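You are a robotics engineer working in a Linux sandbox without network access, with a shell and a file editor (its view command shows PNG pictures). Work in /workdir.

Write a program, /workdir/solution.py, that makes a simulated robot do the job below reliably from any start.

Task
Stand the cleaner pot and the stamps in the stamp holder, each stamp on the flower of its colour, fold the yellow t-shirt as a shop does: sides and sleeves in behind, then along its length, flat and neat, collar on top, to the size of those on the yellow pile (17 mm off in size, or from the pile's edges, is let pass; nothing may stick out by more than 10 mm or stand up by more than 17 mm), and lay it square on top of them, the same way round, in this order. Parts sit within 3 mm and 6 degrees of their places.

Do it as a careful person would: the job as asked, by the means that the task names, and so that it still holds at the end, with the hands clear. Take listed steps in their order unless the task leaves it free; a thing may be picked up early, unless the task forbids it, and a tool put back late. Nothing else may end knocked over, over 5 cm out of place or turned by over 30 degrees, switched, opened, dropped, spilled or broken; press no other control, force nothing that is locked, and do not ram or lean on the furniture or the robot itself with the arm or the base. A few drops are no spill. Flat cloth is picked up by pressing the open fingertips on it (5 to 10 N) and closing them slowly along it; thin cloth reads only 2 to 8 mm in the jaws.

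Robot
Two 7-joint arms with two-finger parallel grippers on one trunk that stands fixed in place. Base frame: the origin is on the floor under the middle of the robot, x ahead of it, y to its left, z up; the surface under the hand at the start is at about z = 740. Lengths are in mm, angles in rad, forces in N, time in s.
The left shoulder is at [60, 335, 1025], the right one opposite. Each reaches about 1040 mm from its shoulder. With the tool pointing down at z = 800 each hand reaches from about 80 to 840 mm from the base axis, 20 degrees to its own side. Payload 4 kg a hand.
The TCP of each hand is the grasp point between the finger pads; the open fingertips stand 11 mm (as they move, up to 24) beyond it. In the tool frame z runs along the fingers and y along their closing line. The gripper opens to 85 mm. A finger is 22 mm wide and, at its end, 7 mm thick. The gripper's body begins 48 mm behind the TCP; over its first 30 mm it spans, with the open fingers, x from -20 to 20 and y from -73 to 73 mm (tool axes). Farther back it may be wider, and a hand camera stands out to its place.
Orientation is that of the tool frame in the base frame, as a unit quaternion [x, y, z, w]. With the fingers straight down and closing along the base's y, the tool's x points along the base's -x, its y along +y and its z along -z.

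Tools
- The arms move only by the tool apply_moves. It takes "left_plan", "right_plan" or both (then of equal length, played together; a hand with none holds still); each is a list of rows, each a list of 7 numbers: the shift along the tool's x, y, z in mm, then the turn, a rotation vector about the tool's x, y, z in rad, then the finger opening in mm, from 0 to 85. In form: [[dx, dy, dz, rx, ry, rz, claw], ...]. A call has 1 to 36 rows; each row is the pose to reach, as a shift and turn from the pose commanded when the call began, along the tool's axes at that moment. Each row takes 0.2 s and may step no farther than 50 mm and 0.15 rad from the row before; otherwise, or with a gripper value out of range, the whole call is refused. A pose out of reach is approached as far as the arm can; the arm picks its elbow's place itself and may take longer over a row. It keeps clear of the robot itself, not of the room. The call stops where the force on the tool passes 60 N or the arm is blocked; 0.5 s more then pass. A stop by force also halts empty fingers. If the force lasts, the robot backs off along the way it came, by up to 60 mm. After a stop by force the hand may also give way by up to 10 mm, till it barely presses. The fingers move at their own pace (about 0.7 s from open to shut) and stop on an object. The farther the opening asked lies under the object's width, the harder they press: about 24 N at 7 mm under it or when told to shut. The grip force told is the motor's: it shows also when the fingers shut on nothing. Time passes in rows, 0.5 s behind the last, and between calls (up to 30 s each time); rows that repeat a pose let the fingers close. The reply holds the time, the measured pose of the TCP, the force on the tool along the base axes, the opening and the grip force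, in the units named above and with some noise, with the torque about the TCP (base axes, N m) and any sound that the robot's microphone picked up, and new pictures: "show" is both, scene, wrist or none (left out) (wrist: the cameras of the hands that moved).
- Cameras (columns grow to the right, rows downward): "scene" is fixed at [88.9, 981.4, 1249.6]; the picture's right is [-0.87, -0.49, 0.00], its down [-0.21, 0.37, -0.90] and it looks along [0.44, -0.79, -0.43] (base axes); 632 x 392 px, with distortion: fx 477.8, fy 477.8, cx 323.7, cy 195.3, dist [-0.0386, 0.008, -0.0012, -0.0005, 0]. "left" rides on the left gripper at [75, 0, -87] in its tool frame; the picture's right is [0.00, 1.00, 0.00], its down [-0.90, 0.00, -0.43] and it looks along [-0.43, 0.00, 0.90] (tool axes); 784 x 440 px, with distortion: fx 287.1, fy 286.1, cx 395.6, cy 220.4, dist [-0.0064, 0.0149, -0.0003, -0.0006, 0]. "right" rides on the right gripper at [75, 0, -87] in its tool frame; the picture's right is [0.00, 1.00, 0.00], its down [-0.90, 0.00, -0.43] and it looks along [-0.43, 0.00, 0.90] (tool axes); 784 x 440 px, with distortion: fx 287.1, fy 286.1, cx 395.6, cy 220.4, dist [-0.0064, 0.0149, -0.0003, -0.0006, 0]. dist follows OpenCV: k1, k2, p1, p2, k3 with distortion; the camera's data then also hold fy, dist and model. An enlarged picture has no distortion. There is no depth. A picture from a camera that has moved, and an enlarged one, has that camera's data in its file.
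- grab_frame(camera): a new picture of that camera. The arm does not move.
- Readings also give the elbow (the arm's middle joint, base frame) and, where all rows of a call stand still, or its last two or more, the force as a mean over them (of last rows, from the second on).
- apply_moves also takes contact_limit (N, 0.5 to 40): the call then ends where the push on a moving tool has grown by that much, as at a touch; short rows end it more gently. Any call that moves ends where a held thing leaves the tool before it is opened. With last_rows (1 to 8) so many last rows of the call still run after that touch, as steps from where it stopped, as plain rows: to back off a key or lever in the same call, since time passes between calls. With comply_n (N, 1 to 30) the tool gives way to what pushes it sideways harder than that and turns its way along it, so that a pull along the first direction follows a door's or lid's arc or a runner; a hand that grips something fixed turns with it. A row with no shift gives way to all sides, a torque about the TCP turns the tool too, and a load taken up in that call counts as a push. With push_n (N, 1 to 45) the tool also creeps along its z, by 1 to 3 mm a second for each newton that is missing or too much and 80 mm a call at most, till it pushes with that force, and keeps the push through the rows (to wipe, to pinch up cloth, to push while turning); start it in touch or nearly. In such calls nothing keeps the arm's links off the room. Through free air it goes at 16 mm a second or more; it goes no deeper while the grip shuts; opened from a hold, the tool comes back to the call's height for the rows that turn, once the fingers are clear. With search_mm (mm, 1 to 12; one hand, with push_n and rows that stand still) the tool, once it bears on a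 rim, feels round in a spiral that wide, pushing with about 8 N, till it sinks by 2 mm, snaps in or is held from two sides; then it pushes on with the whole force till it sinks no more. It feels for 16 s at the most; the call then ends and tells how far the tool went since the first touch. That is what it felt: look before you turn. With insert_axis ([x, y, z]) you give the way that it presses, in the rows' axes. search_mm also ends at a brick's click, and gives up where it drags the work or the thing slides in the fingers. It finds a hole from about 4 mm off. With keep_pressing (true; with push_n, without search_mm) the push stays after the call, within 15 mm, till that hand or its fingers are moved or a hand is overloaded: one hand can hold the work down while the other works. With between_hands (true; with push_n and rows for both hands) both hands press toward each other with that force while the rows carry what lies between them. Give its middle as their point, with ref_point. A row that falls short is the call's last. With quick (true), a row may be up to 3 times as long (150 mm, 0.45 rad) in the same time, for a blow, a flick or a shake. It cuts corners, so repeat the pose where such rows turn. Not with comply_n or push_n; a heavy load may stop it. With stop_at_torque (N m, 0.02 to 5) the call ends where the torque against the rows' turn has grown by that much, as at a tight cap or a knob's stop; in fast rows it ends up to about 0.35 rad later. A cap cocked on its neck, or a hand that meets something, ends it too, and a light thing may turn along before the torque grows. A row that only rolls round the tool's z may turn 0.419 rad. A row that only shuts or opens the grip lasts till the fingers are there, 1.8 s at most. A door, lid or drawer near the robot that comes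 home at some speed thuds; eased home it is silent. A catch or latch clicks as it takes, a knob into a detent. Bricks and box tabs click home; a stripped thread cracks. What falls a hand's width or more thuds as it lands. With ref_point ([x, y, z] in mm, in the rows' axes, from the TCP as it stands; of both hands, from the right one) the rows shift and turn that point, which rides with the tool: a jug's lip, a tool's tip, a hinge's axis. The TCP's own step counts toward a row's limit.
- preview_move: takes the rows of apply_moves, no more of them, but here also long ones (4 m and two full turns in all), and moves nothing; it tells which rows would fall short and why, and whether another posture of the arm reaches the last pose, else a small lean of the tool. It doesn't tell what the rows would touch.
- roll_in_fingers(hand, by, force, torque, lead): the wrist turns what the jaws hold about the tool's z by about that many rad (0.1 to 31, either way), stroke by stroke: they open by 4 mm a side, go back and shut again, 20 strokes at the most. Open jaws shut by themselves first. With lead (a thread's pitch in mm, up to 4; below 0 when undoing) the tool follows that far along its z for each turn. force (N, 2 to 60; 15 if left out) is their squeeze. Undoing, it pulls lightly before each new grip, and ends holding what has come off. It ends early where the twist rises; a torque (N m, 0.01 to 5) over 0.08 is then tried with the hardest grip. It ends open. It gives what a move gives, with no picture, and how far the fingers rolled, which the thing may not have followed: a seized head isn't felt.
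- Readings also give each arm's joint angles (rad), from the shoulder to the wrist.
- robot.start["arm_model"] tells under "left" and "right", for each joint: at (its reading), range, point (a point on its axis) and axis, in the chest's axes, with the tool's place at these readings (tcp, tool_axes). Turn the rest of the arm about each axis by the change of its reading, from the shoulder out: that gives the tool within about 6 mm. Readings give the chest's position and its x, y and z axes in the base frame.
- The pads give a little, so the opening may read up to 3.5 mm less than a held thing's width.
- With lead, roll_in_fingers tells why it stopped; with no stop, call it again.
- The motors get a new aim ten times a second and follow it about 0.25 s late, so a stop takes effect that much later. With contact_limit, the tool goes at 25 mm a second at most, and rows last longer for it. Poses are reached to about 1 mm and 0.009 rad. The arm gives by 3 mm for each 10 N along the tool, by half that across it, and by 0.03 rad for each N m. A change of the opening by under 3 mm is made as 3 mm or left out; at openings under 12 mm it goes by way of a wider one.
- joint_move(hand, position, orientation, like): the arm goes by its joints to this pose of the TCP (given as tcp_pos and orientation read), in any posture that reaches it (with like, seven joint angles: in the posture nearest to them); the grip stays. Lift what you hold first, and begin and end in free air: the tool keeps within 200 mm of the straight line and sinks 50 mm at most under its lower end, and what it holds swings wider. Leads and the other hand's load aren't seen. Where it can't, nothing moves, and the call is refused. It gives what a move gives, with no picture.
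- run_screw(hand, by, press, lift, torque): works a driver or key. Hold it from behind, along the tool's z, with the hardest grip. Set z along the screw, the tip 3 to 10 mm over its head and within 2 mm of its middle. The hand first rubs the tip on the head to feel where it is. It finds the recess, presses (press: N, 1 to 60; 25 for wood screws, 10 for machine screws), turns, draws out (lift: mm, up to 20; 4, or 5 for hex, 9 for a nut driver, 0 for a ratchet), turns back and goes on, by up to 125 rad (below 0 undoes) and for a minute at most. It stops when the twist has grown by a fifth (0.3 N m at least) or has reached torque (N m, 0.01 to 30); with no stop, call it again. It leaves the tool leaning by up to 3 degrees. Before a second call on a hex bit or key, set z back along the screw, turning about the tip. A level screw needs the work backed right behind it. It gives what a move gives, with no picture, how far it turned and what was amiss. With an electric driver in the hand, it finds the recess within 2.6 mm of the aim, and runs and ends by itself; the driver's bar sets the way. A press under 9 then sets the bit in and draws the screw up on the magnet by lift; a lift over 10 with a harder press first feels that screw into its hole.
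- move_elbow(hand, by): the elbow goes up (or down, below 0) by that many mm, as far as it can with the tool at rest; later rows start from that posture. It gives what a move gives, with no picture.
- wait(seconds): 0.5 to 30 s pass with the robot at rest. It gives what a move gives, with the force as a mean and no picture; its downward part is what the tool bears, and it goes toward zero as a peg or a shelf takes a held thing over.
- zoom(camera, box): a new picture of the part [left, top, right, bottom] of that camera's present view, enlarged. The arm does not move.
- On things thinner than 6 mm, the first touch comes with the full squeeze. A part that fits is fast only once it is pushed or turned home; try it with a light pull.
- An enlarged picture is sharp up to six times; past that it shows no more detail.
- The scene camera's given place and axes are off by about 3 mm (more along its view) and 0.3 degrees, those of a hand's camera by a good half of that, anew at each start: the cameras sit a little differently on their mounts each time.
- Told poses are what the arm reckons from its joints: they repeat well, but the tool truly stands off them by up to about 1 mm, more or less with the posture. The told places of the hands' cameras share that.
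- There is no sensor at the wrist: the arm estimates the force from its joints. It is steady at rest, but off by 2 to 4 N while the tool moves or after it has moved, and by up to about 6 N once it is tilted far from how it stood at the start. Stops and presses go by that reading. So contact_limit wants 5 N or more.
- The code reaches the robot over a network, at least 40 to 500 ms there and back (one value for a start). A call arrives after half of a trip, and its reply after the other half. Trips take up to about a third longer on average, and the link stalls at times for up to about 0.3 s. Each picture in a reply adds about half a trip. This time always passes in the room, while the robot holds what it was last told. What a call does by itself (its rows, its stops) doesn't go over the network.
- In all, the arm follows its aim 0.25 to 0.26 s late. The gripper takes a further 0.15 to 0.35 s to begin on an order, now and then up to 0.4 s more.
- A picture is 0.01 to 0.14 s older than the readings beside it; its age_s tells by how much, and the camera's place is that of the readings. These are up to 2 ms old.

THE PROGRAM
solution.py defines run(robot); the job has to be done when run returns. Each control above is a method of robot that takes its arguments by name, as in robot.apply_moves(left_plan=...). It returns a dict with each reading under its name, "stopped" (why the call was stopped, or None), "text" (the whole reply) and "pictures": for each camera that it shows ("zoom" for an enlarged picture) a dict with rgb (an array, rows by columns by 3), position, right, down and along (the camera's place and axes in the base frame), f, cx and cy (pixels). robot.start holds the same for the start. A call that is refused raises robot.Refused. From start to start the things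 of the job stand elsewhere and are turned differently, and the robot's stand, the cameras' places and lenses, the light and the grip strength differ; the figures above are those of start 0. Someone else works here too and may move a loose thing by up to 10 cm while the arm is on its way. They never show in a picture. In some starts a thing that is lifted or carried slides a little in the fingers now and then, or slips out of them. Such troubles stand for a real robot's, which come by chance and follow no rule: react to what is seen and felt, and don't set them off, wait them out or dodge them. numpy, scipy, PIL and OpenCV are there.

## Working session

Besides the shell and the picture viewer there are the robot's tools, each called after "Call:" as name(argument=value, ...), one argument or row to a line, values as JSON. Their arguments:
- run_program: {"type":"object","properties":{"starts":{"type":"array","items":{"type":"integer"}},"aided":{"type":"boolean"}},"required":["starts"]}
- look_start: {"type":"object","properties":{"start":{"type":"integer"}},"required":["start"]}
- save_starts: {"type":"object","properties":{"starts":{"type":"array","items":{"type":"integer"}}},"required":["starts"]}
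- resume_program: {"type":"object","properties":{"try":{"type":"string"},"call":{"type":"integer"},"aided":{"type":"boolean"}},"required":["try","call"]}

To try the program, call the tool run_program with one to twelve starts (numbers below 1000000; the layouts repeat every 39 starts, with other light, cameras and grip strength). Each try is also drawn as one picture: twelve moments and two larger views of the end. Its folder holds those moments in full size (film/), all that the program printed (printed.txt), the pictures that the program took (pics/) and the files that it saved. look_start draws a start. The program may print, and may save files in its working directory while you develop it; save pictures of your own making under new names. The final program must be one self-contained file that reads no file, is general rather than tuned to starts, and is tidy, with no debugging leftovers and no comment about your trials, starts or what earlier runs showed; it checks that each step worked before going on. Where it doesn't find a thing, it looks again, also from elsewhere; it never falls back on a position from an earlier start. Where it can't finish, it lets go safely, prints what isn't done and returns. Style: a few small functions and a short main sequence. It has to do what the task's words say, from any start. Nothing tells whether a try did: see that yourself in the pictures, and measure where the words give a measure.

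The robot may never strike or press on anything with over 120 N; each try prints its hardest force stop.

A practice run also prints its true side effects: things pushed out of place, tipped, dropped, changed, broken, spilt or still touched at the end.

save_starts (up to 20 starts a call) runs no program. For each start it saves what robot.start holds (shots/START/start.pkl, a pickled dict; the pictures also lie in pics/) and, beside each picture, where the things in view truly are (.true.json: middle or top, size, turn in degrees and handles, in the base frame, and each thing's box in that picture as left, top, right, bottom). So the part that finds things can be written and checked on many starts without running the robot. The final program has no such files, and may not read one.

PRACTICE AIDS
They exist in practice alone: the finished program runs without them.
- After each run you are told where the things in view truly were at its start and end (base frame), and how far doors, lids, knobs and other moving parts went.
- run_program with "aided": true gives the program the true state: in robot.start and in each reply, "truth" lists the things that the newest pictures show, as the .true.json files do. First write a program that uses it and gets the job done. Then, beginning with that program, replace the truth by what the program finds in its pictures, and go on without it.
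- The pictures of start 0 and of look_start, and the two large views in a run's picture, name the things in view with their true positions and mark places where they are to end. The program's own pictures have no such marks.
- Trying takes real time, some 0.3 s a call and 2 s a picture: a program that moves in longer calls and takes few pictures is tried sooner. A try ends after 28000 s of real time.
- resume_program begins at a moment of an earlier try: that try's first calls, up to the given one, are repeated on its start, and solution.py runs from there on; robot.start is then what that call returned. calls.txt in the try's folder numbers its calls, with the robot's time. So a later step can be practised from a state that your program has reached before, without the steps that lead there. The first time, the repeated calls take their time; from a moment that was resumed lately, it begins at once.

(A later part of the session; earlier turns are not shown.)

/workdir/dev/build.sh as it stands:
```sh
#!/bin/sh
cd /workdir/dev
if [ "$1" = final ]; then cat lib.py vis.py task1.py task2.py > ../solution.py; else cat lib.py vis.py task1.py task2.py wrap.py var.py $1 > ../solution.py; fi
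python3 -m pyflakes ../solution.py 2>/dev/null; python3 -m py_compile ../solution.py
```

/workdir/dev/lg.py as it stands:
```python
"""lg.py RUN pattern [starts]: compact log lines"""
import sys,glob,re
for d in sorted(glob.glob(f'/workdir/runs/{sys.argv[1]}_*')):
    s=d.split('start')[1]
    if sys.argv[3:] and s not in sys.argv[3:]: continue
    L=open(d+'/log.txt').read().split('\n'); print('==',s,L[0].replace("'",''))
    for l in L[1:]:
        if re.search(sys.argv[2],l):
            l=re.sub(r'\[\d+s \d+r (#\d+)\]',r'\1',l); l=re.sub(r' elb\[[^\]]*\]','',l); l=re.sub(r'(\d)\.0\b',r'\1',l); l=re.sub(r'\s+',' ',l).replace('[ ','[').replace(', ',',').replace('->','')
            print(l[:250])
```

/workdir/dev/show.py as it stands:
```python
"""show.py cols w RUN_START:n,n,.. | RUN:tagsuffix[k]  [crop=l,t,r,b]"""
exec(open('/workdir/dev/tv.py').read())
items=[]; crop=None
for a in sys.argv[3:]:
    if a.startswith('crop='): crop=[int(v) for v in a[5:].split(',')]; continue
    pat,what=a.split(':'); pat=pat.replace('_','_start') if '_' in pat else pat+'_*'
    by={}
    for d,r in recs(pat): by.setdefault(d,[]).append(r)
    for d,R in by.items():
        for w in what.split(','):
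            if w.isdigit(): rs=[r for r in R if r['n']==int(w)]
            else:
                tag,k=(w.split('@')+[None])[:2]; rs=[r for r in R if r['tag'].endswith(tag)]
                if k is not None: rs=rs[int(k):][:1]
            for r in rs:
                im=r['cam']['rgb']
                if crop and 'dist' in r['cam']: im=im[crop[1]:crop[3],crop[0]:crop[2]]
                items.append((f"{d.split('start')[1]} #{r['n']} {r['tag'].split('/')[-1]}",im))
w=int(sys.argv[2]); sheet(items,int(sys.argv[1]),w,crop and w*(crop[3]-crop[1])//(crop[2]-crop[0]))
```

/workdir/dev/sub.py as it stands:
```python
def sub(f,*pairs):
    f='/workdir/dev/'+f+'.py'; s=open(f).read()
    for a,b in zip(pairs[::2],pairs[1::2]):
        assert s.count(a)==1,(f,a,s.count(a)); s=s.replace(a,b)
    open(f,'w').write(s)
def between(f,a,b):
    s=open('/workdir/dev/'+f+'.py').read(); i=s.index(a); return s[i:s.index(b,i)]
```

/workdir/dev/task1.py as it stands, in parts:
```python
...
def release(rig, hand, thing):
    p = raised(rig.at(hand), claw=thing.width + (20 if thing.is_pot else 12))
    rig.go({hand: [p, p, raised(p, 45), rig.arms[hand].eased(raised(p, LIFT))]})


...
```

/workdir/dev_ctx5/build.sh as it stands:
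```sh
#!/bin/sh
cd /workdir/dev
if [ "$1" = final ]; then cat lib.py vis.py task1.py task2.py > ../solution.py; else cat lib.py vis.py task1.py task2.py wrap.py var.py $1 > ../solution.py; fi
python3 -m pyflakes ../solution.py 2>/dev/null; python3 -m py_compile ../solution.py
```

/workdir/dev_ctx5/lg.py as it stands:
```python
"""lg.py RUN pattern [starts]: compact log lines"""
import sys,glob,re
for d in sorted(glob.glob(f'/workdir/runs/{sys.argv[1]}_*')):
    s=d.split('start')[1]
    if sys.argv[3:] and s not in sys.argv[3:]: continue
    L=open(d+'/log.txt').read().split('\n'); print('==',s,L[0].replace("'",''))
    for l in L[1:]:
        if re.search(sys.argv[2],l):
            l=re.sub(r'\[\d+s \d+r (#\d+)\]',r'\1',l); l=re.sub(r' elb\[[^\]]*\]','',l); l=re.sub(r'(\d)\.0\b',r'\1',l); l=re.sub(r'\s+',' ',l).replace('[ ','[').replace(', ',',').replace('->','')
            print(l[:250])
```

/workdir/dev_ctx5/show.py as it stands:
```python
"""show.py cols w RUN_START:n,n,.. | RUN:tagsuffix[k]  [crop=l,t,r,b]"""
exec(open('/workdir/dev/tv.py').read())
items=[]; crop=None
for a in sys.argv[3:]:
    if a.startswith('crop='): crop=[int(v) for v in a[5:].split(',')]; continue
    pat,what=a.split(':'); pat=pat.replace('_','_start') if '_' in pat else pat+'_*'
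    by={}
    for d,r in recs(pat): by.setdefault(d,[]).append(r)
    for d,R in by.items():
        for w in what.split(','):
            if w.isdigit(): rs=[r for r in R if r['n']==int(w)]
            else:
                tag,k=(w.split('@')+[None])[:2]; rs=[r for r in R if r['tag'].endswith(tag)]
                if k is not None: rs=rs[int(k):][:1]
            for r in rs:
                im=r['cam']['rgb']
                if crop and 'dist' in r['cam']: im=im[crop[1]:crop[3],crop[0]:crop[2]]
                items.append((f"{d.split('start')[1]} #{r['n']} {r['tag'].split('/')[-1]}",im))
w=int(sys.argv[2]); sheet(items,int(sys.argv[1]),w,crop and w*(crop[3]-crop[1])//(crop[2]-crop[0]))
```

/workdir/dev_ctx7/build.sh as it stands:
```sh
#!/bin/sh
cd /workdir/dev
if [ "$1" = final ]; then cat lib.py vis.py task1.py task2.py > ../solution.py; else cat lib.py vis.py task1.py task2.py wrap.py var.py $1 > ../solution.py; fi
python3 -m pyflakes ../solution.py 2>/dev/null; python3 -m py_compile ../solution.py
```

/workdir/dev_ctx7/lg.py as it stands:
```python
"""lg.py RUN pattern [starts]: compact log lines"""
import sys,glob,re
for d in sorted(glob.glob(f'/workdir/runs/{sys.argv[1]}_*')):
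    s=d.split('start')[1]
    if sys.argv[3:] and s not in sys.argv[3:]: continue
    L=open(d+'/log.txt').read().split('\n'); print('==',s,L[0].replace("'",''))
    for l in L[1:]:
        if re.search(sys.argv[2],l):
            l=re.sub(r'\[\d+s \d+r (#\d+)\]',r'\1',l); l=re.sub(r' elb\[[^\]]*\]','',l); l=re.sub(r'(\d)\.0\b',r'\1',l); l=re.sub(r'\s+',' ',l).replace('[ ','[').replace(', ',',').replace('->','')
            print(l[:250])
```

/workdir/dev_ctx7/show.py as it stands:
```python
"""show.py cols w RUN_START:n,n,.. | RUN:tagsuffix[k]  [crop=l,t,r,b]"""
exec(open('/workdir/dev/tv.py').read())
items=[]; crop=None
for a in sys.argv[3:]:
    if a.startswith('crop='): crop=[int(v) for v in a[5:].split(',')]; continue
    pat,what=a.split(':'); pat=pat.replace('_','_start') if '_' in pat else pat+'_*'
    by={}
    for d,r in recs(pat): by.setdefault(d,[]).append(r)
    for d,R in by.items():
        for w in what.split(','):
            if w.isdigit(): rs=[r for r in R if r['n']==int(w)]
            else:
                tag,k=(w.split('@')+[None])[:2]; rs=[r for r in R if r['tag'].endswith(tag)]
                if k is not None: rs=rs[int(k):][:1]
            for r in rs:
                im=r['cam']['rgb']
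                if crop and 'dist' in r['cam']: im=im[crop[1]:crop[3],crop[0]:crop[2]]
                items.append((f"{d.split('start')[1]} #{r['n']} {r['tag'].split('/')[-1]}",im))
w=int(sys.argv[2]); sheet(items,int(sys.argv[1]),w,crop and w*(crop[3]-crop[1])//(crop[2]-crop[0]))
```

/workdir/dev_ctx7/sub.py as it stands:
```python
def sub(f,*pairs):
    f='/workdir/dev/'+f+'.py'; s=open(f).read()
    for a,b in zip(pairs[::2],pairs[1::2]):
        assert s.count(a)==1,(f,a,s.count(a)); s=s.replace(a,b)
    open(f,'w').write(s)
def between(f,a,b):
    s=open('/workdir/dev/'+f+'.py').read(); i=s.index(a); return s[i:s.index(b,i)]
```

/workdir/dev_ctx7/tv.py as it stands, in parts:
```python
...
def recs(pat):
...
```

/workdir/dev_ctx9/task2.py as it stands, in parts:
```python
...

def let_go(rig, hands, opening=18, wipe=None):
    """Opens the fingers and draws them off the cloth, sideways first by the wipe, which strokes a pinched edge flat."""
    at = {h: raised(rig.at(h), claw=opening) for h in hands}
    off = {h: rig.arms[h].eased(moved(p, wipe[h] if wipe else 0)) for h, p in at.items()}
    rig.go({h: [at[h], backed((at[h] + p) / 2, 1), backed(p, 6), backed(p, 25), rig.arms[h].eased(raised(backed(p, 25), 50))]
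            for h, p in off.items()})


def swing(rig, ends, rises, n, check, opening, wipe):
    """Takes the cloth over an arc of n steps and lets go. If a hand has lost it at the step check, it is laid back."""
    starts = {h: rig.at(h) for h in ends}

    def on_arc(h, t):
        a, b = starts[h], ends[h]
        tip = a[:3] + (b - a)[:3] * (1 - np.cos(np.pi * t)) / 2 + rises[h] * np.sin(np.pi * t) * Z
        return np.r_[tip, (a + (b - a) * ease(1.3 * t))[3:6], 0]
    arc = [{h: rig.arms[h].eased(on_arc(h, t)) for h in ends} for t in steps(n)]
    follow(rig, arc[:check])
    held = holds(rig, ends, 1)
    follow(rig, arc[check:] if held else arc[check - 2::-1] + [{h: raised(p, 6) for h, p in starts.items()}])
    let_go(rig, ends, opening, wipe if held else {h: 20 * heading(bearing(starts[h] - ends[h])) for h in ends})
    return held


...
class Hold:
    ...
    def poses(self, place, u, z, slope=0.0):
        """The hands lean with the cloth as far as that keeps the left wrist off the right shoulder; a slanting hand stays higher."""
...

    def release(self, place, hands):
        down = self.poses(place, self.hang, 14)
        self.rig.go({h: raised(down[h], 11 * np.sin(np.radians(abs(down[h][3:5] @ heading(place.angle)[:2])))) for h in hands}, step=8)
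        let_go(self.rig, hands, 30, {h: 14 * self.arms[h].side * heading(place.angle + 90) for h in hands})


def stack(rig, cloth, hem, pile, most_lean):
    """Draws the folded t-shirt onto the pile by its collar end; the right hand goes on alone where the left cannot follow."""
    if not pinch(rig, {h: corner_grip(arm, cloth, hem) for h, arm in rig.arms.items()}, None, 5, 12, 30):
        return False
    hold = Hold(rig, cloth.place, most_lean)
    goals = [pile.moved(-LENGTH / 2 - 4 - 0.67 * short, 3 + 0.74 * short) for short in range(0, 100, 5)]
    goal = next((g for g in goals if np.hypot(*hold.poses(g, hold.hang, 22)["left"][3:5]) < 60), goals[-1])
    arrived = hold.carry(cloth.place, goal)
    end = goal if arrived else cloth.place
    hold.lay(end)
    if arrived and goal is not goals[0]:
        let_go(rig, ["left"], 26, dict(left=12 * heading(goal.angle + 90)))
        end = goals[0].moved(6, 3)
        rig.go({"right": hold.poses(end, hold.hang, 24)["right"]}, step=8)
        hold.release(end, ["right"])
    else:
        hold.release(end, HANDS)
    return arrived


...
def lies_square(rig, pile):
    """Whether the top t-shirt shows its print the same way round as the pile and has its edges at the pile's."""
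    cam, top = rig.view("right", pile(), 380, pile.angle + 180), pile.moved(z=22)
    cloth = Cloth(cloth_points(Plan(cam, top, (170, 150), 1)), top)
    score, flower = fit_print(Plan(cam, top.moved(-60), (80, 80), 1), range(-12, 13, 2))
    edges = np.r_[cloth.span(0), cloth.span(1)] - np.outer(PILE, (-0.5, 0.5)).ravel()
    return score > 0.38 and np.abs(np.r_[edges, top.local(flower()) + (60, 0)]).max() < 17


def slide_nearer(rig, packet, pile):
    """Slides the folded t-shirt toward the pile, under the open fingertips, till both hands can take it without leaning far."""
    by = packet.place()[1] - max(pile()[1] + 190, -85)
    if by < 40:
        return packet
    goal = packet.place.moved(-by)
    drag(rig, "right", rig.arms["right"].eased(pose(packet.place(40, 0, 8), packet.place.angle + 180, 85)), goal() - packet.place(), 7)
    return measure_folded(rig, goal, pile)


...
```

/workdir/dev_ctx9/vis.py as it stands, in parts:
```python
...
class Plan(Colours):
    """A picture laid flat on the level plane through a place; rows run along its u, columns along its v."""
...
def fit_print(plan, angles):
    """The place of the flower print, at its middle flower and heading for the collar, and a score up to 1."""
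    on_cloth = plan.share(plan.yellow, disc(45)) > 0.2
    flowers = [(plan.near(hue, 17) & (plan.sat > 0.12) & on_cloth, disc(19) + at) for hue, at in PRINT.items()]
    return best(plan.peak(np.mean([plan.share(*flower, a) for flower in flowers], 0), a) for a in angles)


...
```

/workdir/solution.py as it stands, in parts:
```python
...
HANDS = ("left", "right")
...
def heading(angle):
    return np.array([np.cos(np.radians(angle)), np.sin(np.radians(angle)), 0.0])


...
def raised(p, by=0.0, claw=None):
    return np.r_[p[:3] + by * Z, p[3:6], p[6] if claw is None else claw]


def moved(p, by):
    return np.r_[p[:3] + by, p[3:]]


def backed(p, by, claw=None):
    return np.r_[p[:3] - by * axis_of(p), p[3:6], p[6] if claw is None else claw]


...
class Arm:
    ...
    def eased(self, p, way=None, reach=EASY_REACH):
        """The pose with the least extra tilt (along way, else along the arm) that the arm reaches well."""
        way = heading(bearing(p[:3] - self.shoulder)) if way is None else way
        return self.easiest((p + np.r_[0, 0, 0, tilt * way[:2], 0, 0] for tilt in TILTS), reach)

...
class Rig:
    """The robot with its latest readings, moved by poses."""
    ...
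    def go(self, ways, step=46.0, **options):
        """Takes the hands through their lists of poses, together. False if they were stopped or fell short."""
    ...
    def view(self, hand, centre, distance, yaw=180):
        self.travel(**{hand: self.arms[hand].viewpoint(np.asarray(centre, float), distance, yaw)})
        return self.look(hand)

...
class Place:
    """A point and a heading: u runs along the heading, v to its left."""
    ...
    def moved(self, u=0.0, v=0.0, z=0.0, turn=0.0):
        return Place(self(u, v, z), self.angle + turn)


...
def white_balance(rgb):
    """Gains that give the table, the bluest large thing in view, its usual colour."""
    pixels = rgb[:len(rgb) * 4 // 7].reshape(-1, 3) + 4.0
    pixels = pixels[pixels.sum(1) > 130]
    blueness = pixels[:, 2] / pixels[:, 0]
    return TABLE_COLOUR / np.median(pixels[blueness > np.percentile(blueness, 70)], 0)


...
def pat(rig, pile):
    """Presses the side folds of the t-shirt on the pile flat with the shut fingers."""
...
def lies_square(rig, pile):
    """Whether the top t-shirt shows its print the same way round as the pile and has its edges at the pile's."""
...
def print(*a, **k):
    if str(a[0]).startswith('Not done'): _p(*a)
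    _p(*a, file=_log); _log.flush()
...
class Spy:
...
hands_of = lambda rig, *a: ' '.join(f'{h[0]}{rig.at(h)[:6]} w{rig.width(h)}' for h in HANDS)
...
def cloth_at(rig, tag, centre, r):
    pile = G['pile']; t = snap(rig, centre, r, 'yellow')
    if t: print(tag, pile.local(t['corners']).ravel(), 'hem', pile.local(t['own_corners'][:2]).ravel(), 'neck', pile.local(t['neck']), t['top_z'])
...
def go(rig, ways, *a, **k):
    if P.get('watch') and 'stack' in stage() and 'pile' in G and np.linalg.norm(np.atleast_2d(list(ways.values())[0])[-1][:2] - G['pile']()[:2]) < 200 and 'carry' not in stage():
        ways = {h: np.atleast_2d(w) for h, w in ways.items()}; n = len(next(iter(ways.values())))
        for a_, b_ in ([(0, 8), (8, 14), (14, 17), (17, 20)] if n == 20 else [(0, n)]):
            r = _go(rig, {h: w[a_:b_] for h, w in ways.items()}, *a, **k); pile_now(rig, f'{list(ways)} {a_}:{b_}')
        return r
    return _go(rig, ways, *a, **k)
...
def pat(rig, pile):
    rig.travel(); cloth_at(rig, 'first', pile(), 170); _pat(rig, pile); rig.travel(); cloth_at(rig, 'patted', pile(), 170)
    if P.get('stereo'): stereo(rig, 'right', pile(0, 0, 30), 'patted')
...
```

View /workdir/viz/s.png

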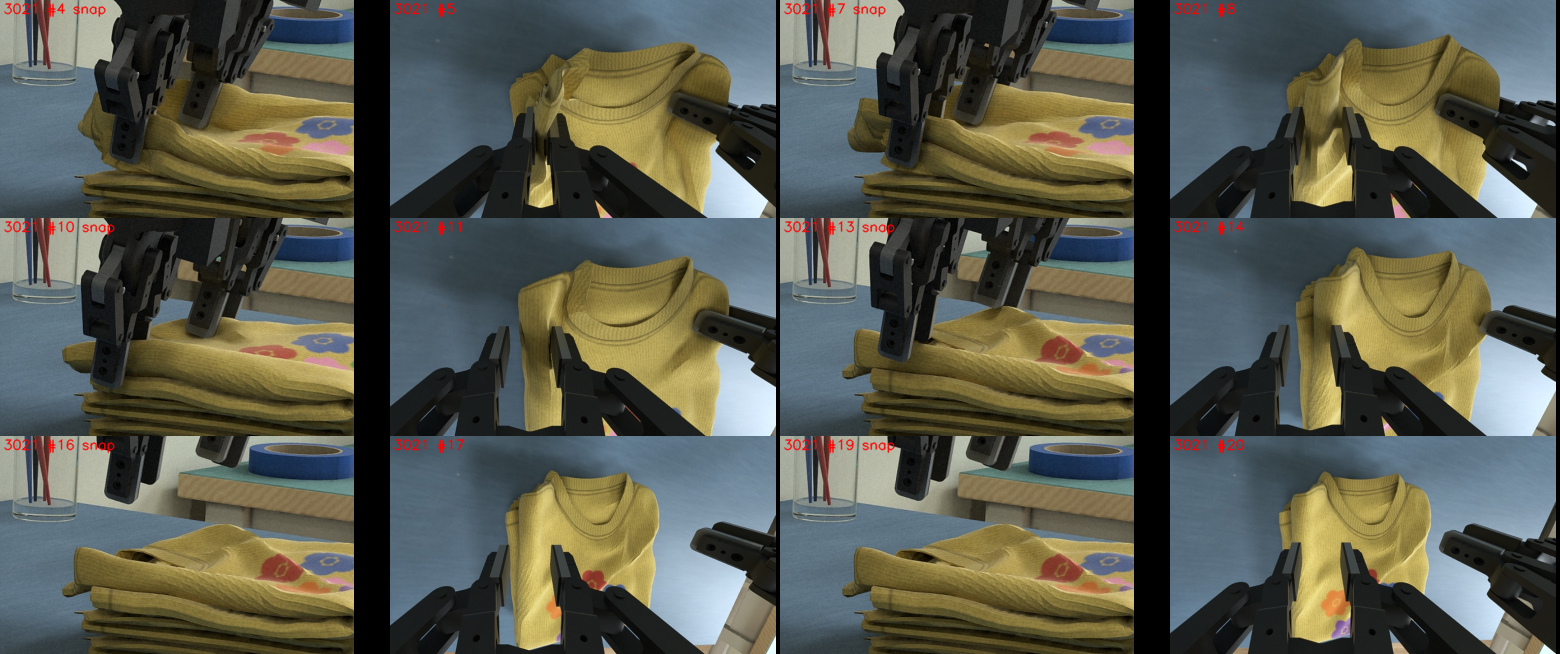

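```bash
cd /workdir && cat > dev/res9.py <<'E'

def run(robot):
    G['n'] = 0; robot = Spy(robot)
    for h in HANDS + ('scene',): robot.start['pictures'][h] = robot.start['pictures'].get(h) or robot.grab_frame(camera=h)['pictures'][h]
    rig = Rig(robot); rig.gains['right'] = white_balance(robot.start['pictures']['right']['rgb']); rig.gains['left'] = white_balance(robot.start['pictures']['left']['rgb'])
    rig.claw = dict.fromkeys(HANDS, 0); pile = G['pile'] = Place((*PILE_AT[:2], 775), PILE_AT[2]); hands = HANDS
    wipe = {h: rig.arms[h].side * heading(pile.angle + 90) for h in hands}
    at = {h: raised(rig.at(h), claw=30) for h in hands}
    rig.go({h: [rig.arms[h].eased(backed(moved(p, w * wipe[h]), b)) for w, b in WAY] + [rig.arms[h].eased(raised(backed(moved(p, WAY[-1][0] * wipe[h]), 25), 50))] for h, p in at.items()})
    cloth_at(rig, 'off', pile(60, 0, 30), 150)
    print('watch', G['n'], np.array(rig.read['left_ft_force']), np.array(rig.read['right_ft_force']), hands_of(rig))
    rig.view('right', pile(), 380, pile.angle + 180); pat(rig, pile); lies_square(rig, pile)
E
cat > dev/mk9.sh <<'E'
#!/bin/sh
sh /workdir/dev/build.sh res9.py; echo "PILE_AT = $1; WAY = $2" >> /workdir/solution.py
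E
sh dev/mk9.sh "(592,-319,15)" "[(0,0),(7,1),(14,6),(4,12),(0,25)]"
```

```text
(no output)
```

Call:
resume_program(
  try="042_start3021",
  call=222,
  aided=true,
)

```text
start 3021: the program ran to its end; ended at 491 s after 45 calls; force stops 0; side effects: none; picture: runs/047_start3021/film.png
truly, at the start (base frame, mm): red fabric stamp middle [503.0, 541.0, 764.0], turned -95.0 degrees; blue fabric stamp middle [629.0, 238.0, 764.0], turned 128.0 degrees; green fabric stamp middle [539.0, 335.0, 764.0], turned -84.0 degrees; purple fabric stamp middle [582.0, 519.0, 764.0], turned -68.0 degrees; pink fabric stamp middle [475.0, 227.0, 764.0], turned -52.0 degrees; orange fabric stamp middle [524.0, 400.0, 764.0], turned 150.0 degrees; cleaner pot middle [912.0, -284.0, 769.0], turned 169.0 degrees; yellow t-shirt middle [676.0, 1.0, 742.0], its own corners (two of the hem, then the upper outer ends) [[421.0, 129.0, 742.0], [473.0, -200.0, 742.0], [829.0, -231.0, 743.0], [750.0, 268.0, 743.0]], the middle of its top edge [876.0, 33.0, 742.0], 100% lying open; folded yellow t-shirt middle [591.0, -323.0, 771.0], turned -75.0 degrees; stamp holder middle [721.0, 400.0, 751.0], turned -90.0 degrees; folded yellow t-shirt middle [593.0, -326.0, 750.0], turned -78.0 degrees
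truly, at the end (base frame, mm): red fabric stamp middle [654.0, 458.0, 777.0], turned -90.0 degrees; blue fabric stamp middle [654.0, 401.0, 777.0], turned 90.0 degrees; green fabric stamp middle [655.0, 343.0, 777.0], turned -90.0 degrees; purple fabric stamp middle [721.0, 458.0, 777.0], turned -90.0 degrees; pink fabric stamp middle [721.0, 401.0, 777.0], turned -90.0 degrees; orange fabric stamp middle [722.0, 342.0, 777.0], turned 91.0 degrees; cleaner pot middle [782.0, 401.0, 782.0], turned -63.0 degrees; yellow t-shirt middle [585.0, -326.0, 792.0], its own corners (two of the hem, then the upper outer ends) [[661.0, -260.0, 789.0], [675.0, -331.0, 791.0], [578.0, -307.0, 787.0], [639.0, -348.0, 795.0]], the middle of its top edge [699.0, -292.0, 783.0], 30% lying open; folded yellow t-shirt middle [591.0, -323.0, 771.0], turned -75.0 degrees; folded yellow t-shirt middle [593.0, -326.0, 750.0], turned -78.0 degrees; stamp holder middle [720.0, 400.0, 751.0], turned -90.0 degrees
```

```bash
cd /workdir && sh dev/mk9.sh "(592,-319,15)" "[(0,0),(7,1),(14,6),(14,25)]"
```

```text
(no output)
```

Call:
resume_program(
  try="042_start3021",
  call=222,
  aided=true,
)

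```text
start 3021: the program ran to its end; ended at 488 s after 45 calls; force stops 0; side effects: none; picture: runs/048_start3021/film.png
truly, at the start (base frame, mm): red fabric stamp middle [503.0, 541.0, 764.0], turned -95.0 degrees; blue fabric stamp middle [629.0, 238.0, 764.0], turned 128.0 degrees; green fabric stamp middle [539.0, 335.0, 764.0], turned -84.0 degrees; purple fabric stamp middle [582.0, 519.0, 764.0], turned -68.0 degrees; pink fabric stamp middle [475.0, 227.0, 764.0], turned -52.0 degrees; orange fabric stamp middle [524.0, 400.0, 764.0], turned 150.0 degrees; cleaner pot middle [912.0, -284.0, 769.0], turned 169.0 degrees; yellow t-shirt middle [676.0, 1.0, 742.0], its own corners (two of the hem, then the upper outer ends) [[421.0, 129.0, 742.0], [473.0, -200.0, 742.0], [829.0, -231.0, 743.0], [750.0, 268.0, 743.0]], the middle of its top edge [876.0, 33.0, 742.0], 100% lying open; folded yellow t-shirt middle [591.0, -323.0, 771.0], turned -75.0 degrees; stamp holder middle [721.0, 400.0, 751.0], turned -90.0 degrees; folded yellow t-shirt middle [593.0, -326.0, 750.0], turned -78.0 degrees
truly, at the end (base frame, mm): red fabric stamp middle [654.0, 458.0, 777.0], turned -90.0 degrees; blue fabric stamp middle [654.0, 401.0, 777.0], turned 90.0 degrees; green fabric stamp middle [655.0, 343.0, 777.0], turned -90.0 degrees; purple fabric stamp middle [721.0, 458.0, 777.0], turned -90.0 degrees; pink fabric stamp middle [721.0, 401.0, 777.0], turned -90.0 degrees; orange fabric stamp middle [722.0, 342.0, 777.0], turned 91.0 degrees; cleaner pot middle [782.0, 401.0, 782.0], turned -63.0 degrees; yellow t-shirt middle [585.0, -333.0, 793.0], its own corners (two of the hem, then the upper outer ends) [[661.0, -260.0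, 788.0], [674.0, -330.0, 792.0], [578.0, -306.0, 787.0], [639.0, -348.0, 795.0]], the middle of its top edge [693.0, -318.0, 783.0], 28% lying open; folded yellow t-shirt middle [591.0, -323.0, 771.0], turned -75.0 degrees; folded yellow t-shirt middle [593.0, -326.0, 750.0], turned -78.0 degrees; stamp holder middle [720.0, 400.0, 751.0], turned -90.0 degrees
```

```bash
cd /workdir && sh dev/mk9.sh "(592,-319,15)" "[(0,0),(3,1),(7,6),(3,25)]"
```

```text
(no output)
```

Call:
resume_program(
  try="042_start3021",
  call=222,
  aided=true,
)

```text
start 3021: the program ran to its end; ended at 492 s after 45 calls; force stops 0; side effects: none; picture: runs/049_start3021/film.png
truly, at the start (base frame, mm): red fabric stamp middle [503.0, 541.0, 764.0], turned -95.0 degrees; blue fabric stamp middle [629.0, 238.0, 764.0], turned 128.0 degrees; green fabric stamp middle [539.0, 335.0, 764.0], turned -84.0 degrees; purple fabric stamp middle [582.0, 519.0, 764.0], turned -68.0 degrees; pink fabric stamp middle [475.0, 227.0, 764.0], turned -52.0 degrees; orange fabric stamp middle [524.0, 400.0, 764.0], turned 150.0 degrees; cleaner pot middle [912.0, -284.0, 769.0], turned 169.0 degrees; yellow t-shirt middle [676.0, 1.0, 742.0], its own corners (two of the hem, then the upper outer ends) [[421.0, 129.0, 742.0], [473.0, -200.0, 742.0], [829.0, -231.0, 743.0], [750.0, 268.0, 743.0]], the middle of its top edge [876.0, 33.0, 742.0], 100% lying open; folded yellow t-shirt middle [591.0, -323.0, 771.0], turned -75.0 degrees; stamp holder middle [721.0, 400.0, 751.0], turned -90.0 degrees; folded yellow t-shirt middle [593.0, -326.0, 750.0], turned -78.0 degrees
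truly, at the end (base frame, mm): red fabric stamp middle [654.0, 458.0, 777.0], turned -90.0 degrees; blue fabric stamp middle [654.0, 401.0, 777.0], turned 90.0 degrees; green fabric stamp middle [655.0, 343.0, 777.0], turned -90.0 degrees; purple fabric stamp middle [721.0, 458.0, 777.0], turned -90.0 degrees; pink fabric stamp middle [721.0, 401.0, 777.0], turned -90.0 degrees; orange fabric stamp middle [722.0, 342.0, 777.0], turned 91.0 degrees; cleaner pot middle [782.0, 401.0, 782.0], turned -63.0 degrees; yellow t-shirt middle [585.0, -326.0, 792.0], its own corners (two of the hem, then the upper outer ends) [[661.0, -259.0, 789.0], [675.0, -330.0, 791.0], [578.0, -306.0, 787.0], [639.0, -348.0, 795.0]], the middle of its top edge [699.0, -292.0, 783.0], 30% lying open; folded yellow t-shirt middle [591.0, -323.0, 771.0], turned -75.0 degrees; folded yellow t-shirt middle [593.0, -326.0, 750.0], turned -78.0 degrees; stamp holder middle [720.0, 400.0, 751.0], turned -90.0 degrees
```

```bash
cd /workdir && python3 dev/lg.py '04[789]' '^off|first|patted|watch' | cut -c1-170; python3 dev/show.py 3 500 047_3021:snap@0,@1,lies_square 048_3021:snap@0,@1,lies_square 049_3021:snap@0,@1,lies_square crop=220,0,580,240
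```

```text
== 3021 off [  90.4  -91.5   97.4   93.  -105.9   91.5  -97.3 -104.4] hem [ 81.9  39.1  78.3 -32.4] neck [110.6  -0.6] 818.0
watch 5 [2. -0.4 -1.4] [0.8 -2. 0. ] l[626.8 -230.8 863.7 15.6 -10.4 194.8] w30.4 r[665.2 -380.7 865.2 8.3 16.4 194.2] w29.6
first [90.4 -91.5 97.4 93. -105.9 91.5 -97.3 -104.4] hem [81.9 39.1 78.3 -32.4] neck [110.6 -0.6] 818
patted [89.9 -93.4 99.6 93.4 -108.6 89.2 -99. -102.9] hem [81.9 39.1 77.1 -33.1] neck [110.3 -1.6] 813
== 3021 off [  85.4  -87.1   94.8   83.3 -102.8   91.7  -92.7 -102.5] hem [ 82.2  40.1  77.3 -32.1] neck [104.4  -8.3] 869.0
watch 5 [2.3 -5.2 -1.9] [-0.6 3.5 -1.3] l[622.2 -219.5 864.1 15. -10.3 194.5] w30.8 r[668.6 -390.2 865.2 8. 16.6 194.4] w30.4
first [90.8 -97.8 77.7 93.1 -102.1 90.5 -99.5 -104.8] hem [82.2 40.1 77.3 -32.1] neck [97.3 -27.1] 827
patted [90.8 -97.8 77.7 93.1 -104. 91. -101.9 -102.1] hem [81.9 39.1 76.4 -31.8] neck [97.8 -25.2] 827
== 3021 off [  89.4  -91.3   96.9   95.2 -103.7   92.   -98.3 -104.1] hem [ 82.2  40.1  77.6 -31.1] neck [110.3  -1.6] 816.0
watch 5 [1.4 -0.8 -1.6] [1.1 -1. -1.2] l[625.9 -227.8 862.7 15.6 -10.6 194.9] w30.4 r[666.5 -383.4 865.6 8.3 16.4 194.2] w29.6
first [89.4 -91.3 96.9 95.2 -103.7 92. -98.3 -104.1] hem [82.2 40.1 77.6 -31.1] neck [110.3 -1.6] 816
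patted [89.9 -93.4 96.2 96.4 -108.9 88.2 -100.7 -101.4] hem [82.2 40.1 77.3 -32.1] neck [110.3 -1.6] 813
```

View /workdir/viz/s.png

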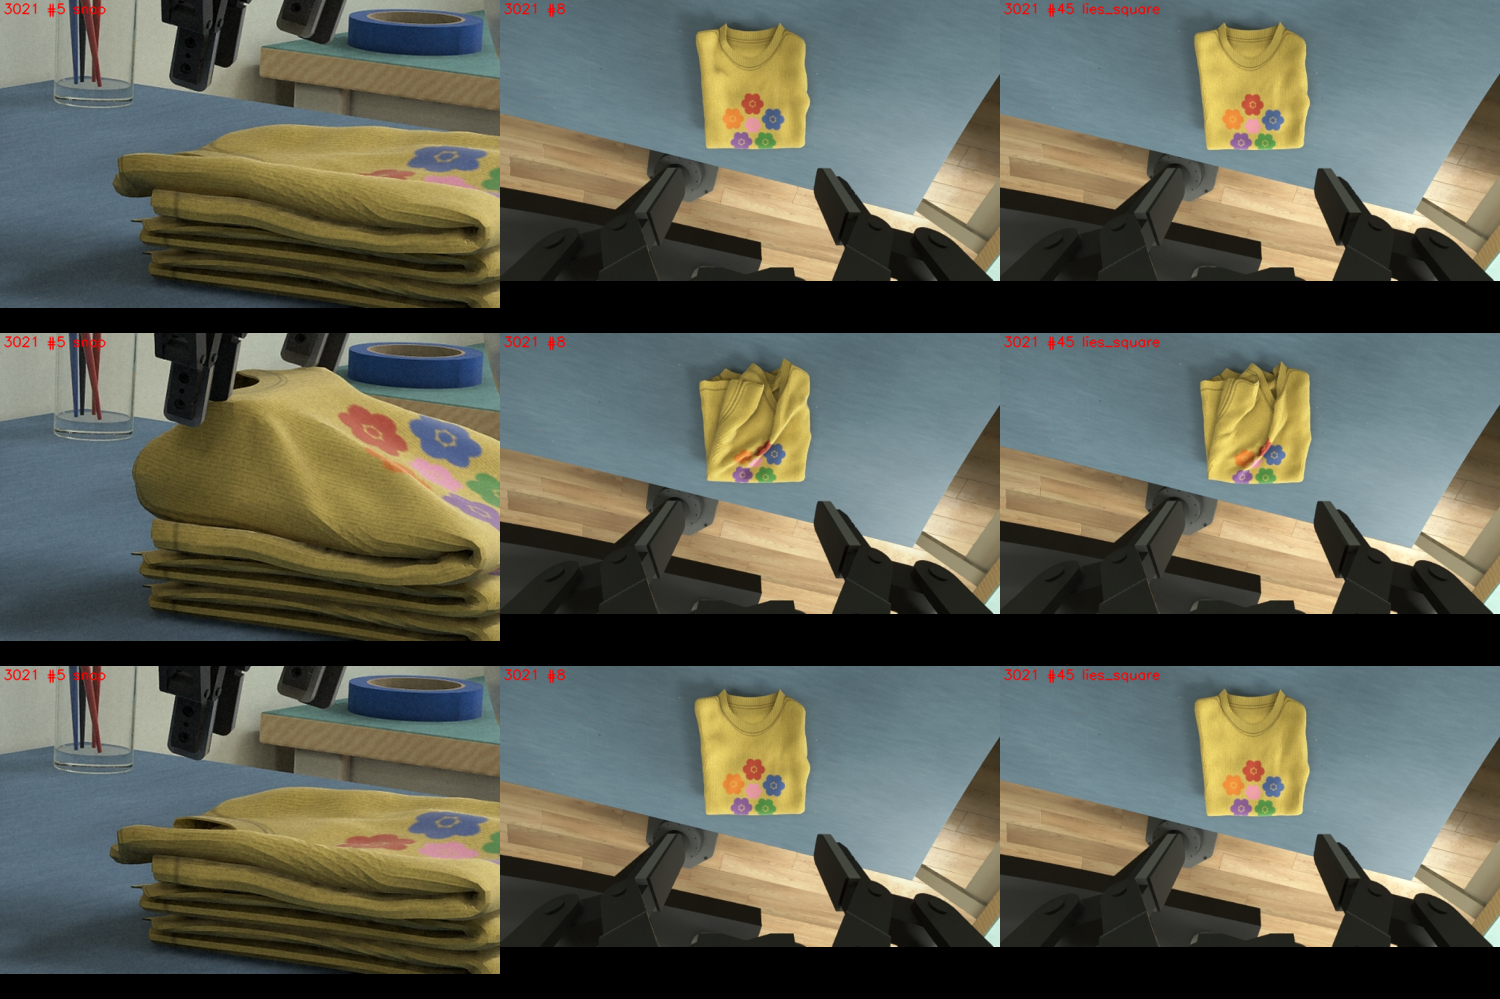

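```bash
cd /workdir && python3 - <<'E'
exec(open('dev/sub.py').read())
sub('task2', between('task2','def let_go(','def swing('), '''def let_go(rig, hands, opening=18, wipe=None, rest=1.0):
    """Opens the fingers and strokes the pinched edge flat by the wipe; as they rise, they come back to the share rest of it."""
    ways = {}
    for h in hands:
        arm, at = rig.arms[h], raised(rig.at(h), claw=opening)
        stroke = arm.eased(moved(at, wipe[h] if wipe else 0)) - at
        way = [backed(at + share * stroke, up) for share, up in ((0, 0), (0.5, 1), (1, 6), (rest, 25))]
        ways[h] = way + [arm.eased(raised(way[-1], 50))]
    rig.go(ways)


''',
'''    def release(self, place, hands):
        down = self.poses(place, self.hang, 14)
        self.rig.go({h: raised(down[h], 11 * np.sin(np.radians(abs(down[h][3:5] @ heading(place.angle)[:2])))) for h in hands}, step=8)
        let_go(self.rig, hands, 30, {h: 14 * self.arms[h].side * heading(place.angle + 90) for h in hands})
''','''    def release(self, place, hands):
        """Sets the pinches down and lets go. The fingers rise inward, as cloth left taut between them would cling to them."""
        down = self.poses(place, self.hang, 14)
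        self.rig.go({h: raised(down[h], 11 * np.sin(np.radians(abs(down[h][3:5] @ heading(place.angle)[:2])))) for h in hands}, step=8)
        let_go(self.rig, hands, 30, {h: 10 * self.arms[h].side * heading(place.angle + 90) for h in hands}, 0)
''',
'''let_go(rig, ["left"], 26, dict(left=12 * heading(goal.angle + 90)))''','''let_go(rig, ["left"], 26, dict(left=10 * heading(goal.angle + 90)), 0.4)''',
'''    goal = packet.place.moved(-by)
''','''    goal = Place(packet.place() - (0, by, 0), packet.place.angle)
''')
E
cat dev/top.py; cat dev/tv.py | head -20
```

```text
"""top.py RUN [tag]: ortho views of the finished pile with the pile's true box and the let-pass band"""
exec(open('/workdir/dev/tv.py').read())
items=[]; last={}
for d,r in recs(sys.argv[1]+'_*'):
    if r['tag'].endswith(sys.argv[2] if len(sys.argv)>2 else 'fold_shirt') and 'dist' in r['cam']: last[d]=r
for d,r in last.items():
    F=[t for t in r['truth'] or [] if t['name'].startswith('folded')]
    if not F: continue
    t=max(F,key=lambda t:t['centre'][2]); place=Place((*t['centre'][:2],797),t['yaw']+90); g=.6
    im=(np.clip(Plan(r['cam'],place,(150,130),g).rgb[::-1,::-1],0,1)*255).astype(np.uint8).copy(); c=np.array(im.shape[1::-1])/2
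    cv2.rectangle(im,tuple((c-np.array((94.5,114.5))/g).astype(int)),tuple((c+np.array((94.5,114.5))/g).astype(int)),(255,0,0),1)
    y=r['T'].get('yellow'); items.append((d.split('start')[1]+f" top {y and y['top_z']}",im))
sheet(items,6,260,300)
import sys,glob,pickle,time,numpy as np,cv2,os
sys.path.insert(0,'/workdir/dev'); os.chdir('/tmp')
exec(''.join(open(f'/workdir/dev/{f}.py').read() for f in ('lib','vis','task1','task2')))
np.set_printoptions(precision=1,suppress=True,linewidth=200)
def load_rec(d):
    R=[]
    with open(d+'/rec.pkl','rb') as f:
        while True:
            try: x=pickle.load(f)
            except EOFError: return R
            R+=x if isinstance(x,list) else [x]
def recs(pat):
    for d in sorted(glob.glob('/workdir/runs/'+pat)):
        if not os.path.exists(d+'/rec.pkl'): continue
        gain={}
        for i,r in enumerate(load_rec(d)):
            c=r['cam']
            if 'gain' not in c and r['tag']!='snap':
                hand=r['hand']='right' if i==1 or r['tag'] in('pot','pot held','down','strip','final') else 'left'
                gain.setdefault(hand,white_balance(c['rgb'])); c['gain']=exposed(c['rgb'],gain[hand]); c['claw']=85 if r['tag'] in ('survey','holder','end','down','strip','packet','final') else 45
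```

```bash
cd /workdir && cat > dev/scores.py <<'E'
exec(open('/workdir/dev/tv.py').read())
out=[]
for run in ('032','037','038','039','040'):
  for d,r in recs(run+'_*'):
    if r['tag'].endswith('lies_square') and 'dist' in r['cam']:
        F=[t for t in r['truth'] or [] if t['name'].startswith('folded')]
        if not F: continue
        t=max(F,key=lambda t:t['centre'][2]); top=Place((*t['centre'][:2],797),t['yaw']+90)
        s,_=fit_print(Plan(r['cam'], top.moved(-60), (80, 80), 1), range(-12, 13, 2)); y=r['T'].get('yellow')
        out.append((round(s,2),run,d.split('start')[1],y and y['top_z']))
print(len(out),sorted(out)[:16])
E
python3 dev/scores.py; timeout 300 python3 dev/mock.py 18 23 | tail -4
```

```text
36 [(0.03, '039', '2072', 825.0), (0.34, '039', '2081', 826.0), (0.41, '039', '2118', 833.0), (0.44, '039', '2079', 829.0), (0.62, '040', '2519', 814.0), (0.66, '039', '2074', 820.0), (0.67, '038', '2006', 813.0), (0.68, '038', '2063', 811.0), (0.69, '038', '2039', 813.0), (0.7, '040', '2508', 813.0), (0.71, '040', '2542', 813.0), (0.72, '040', '2558', 810.0), (0.73, '038', '2090', 811.0), (0.73, '039', '2246', 810.0), (0.75, '039', '2051', 814.0), (0.76, '038', '2036', 813.0)]
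Done.
18 (676, 1) [ 591. -323.] t 355 {'fold_sides/fold_side/fold_side/pinch/pinch/play.right.strain': 0, 'fold_length/swing/play..near': 3, 'lay_on_pile/stack/carry/play.left.roll': 4}
Done.
23 (726, -149) [ 656. -569.] t 343 {'fold_sides/fold_side/fold_side/pinch/pinch/play.left.strain': 1, 'lay_on_pile/stack/carry/play.left.strain': 1, 'lay_on_pile/stack/carry/play.left.roll': 0, 'lay_on_pile/stack/carry/play.left.tilt': 11, 'lay_on_pile/stack/lay/play.left.strain': 1, 'lay_on_pile/stack/lay/play.left.tilt': 11, 'lay_on_pile/stack/let_go/play.left.strain': 5, 'lay_on_pile/stack/let_go/play.left.tilt': 4, 'lay_on_pile/pat/travel/play.left.strain': 23, 'lay_on_pile/pat/travel/play.left.tilt': 4}
```

```bash
cd /workdir && python3 - <<'E'
exec(open('dev/sub.py').read())
sub('task2','''    """Whether the top t-shirt shows its print the same way round as the pile and has its edges at the pile's."""''','''    """Whether the top t-shirt shows its print uncreased and the same way round as the pile, and has its edges at the pile's."""''','return score > 0.38 and np.abs(np.r_[edges','return score > 0.55 and np.abs(np.r_[edges')
E
sh dev/build.sh
```

```text
(no output)
```

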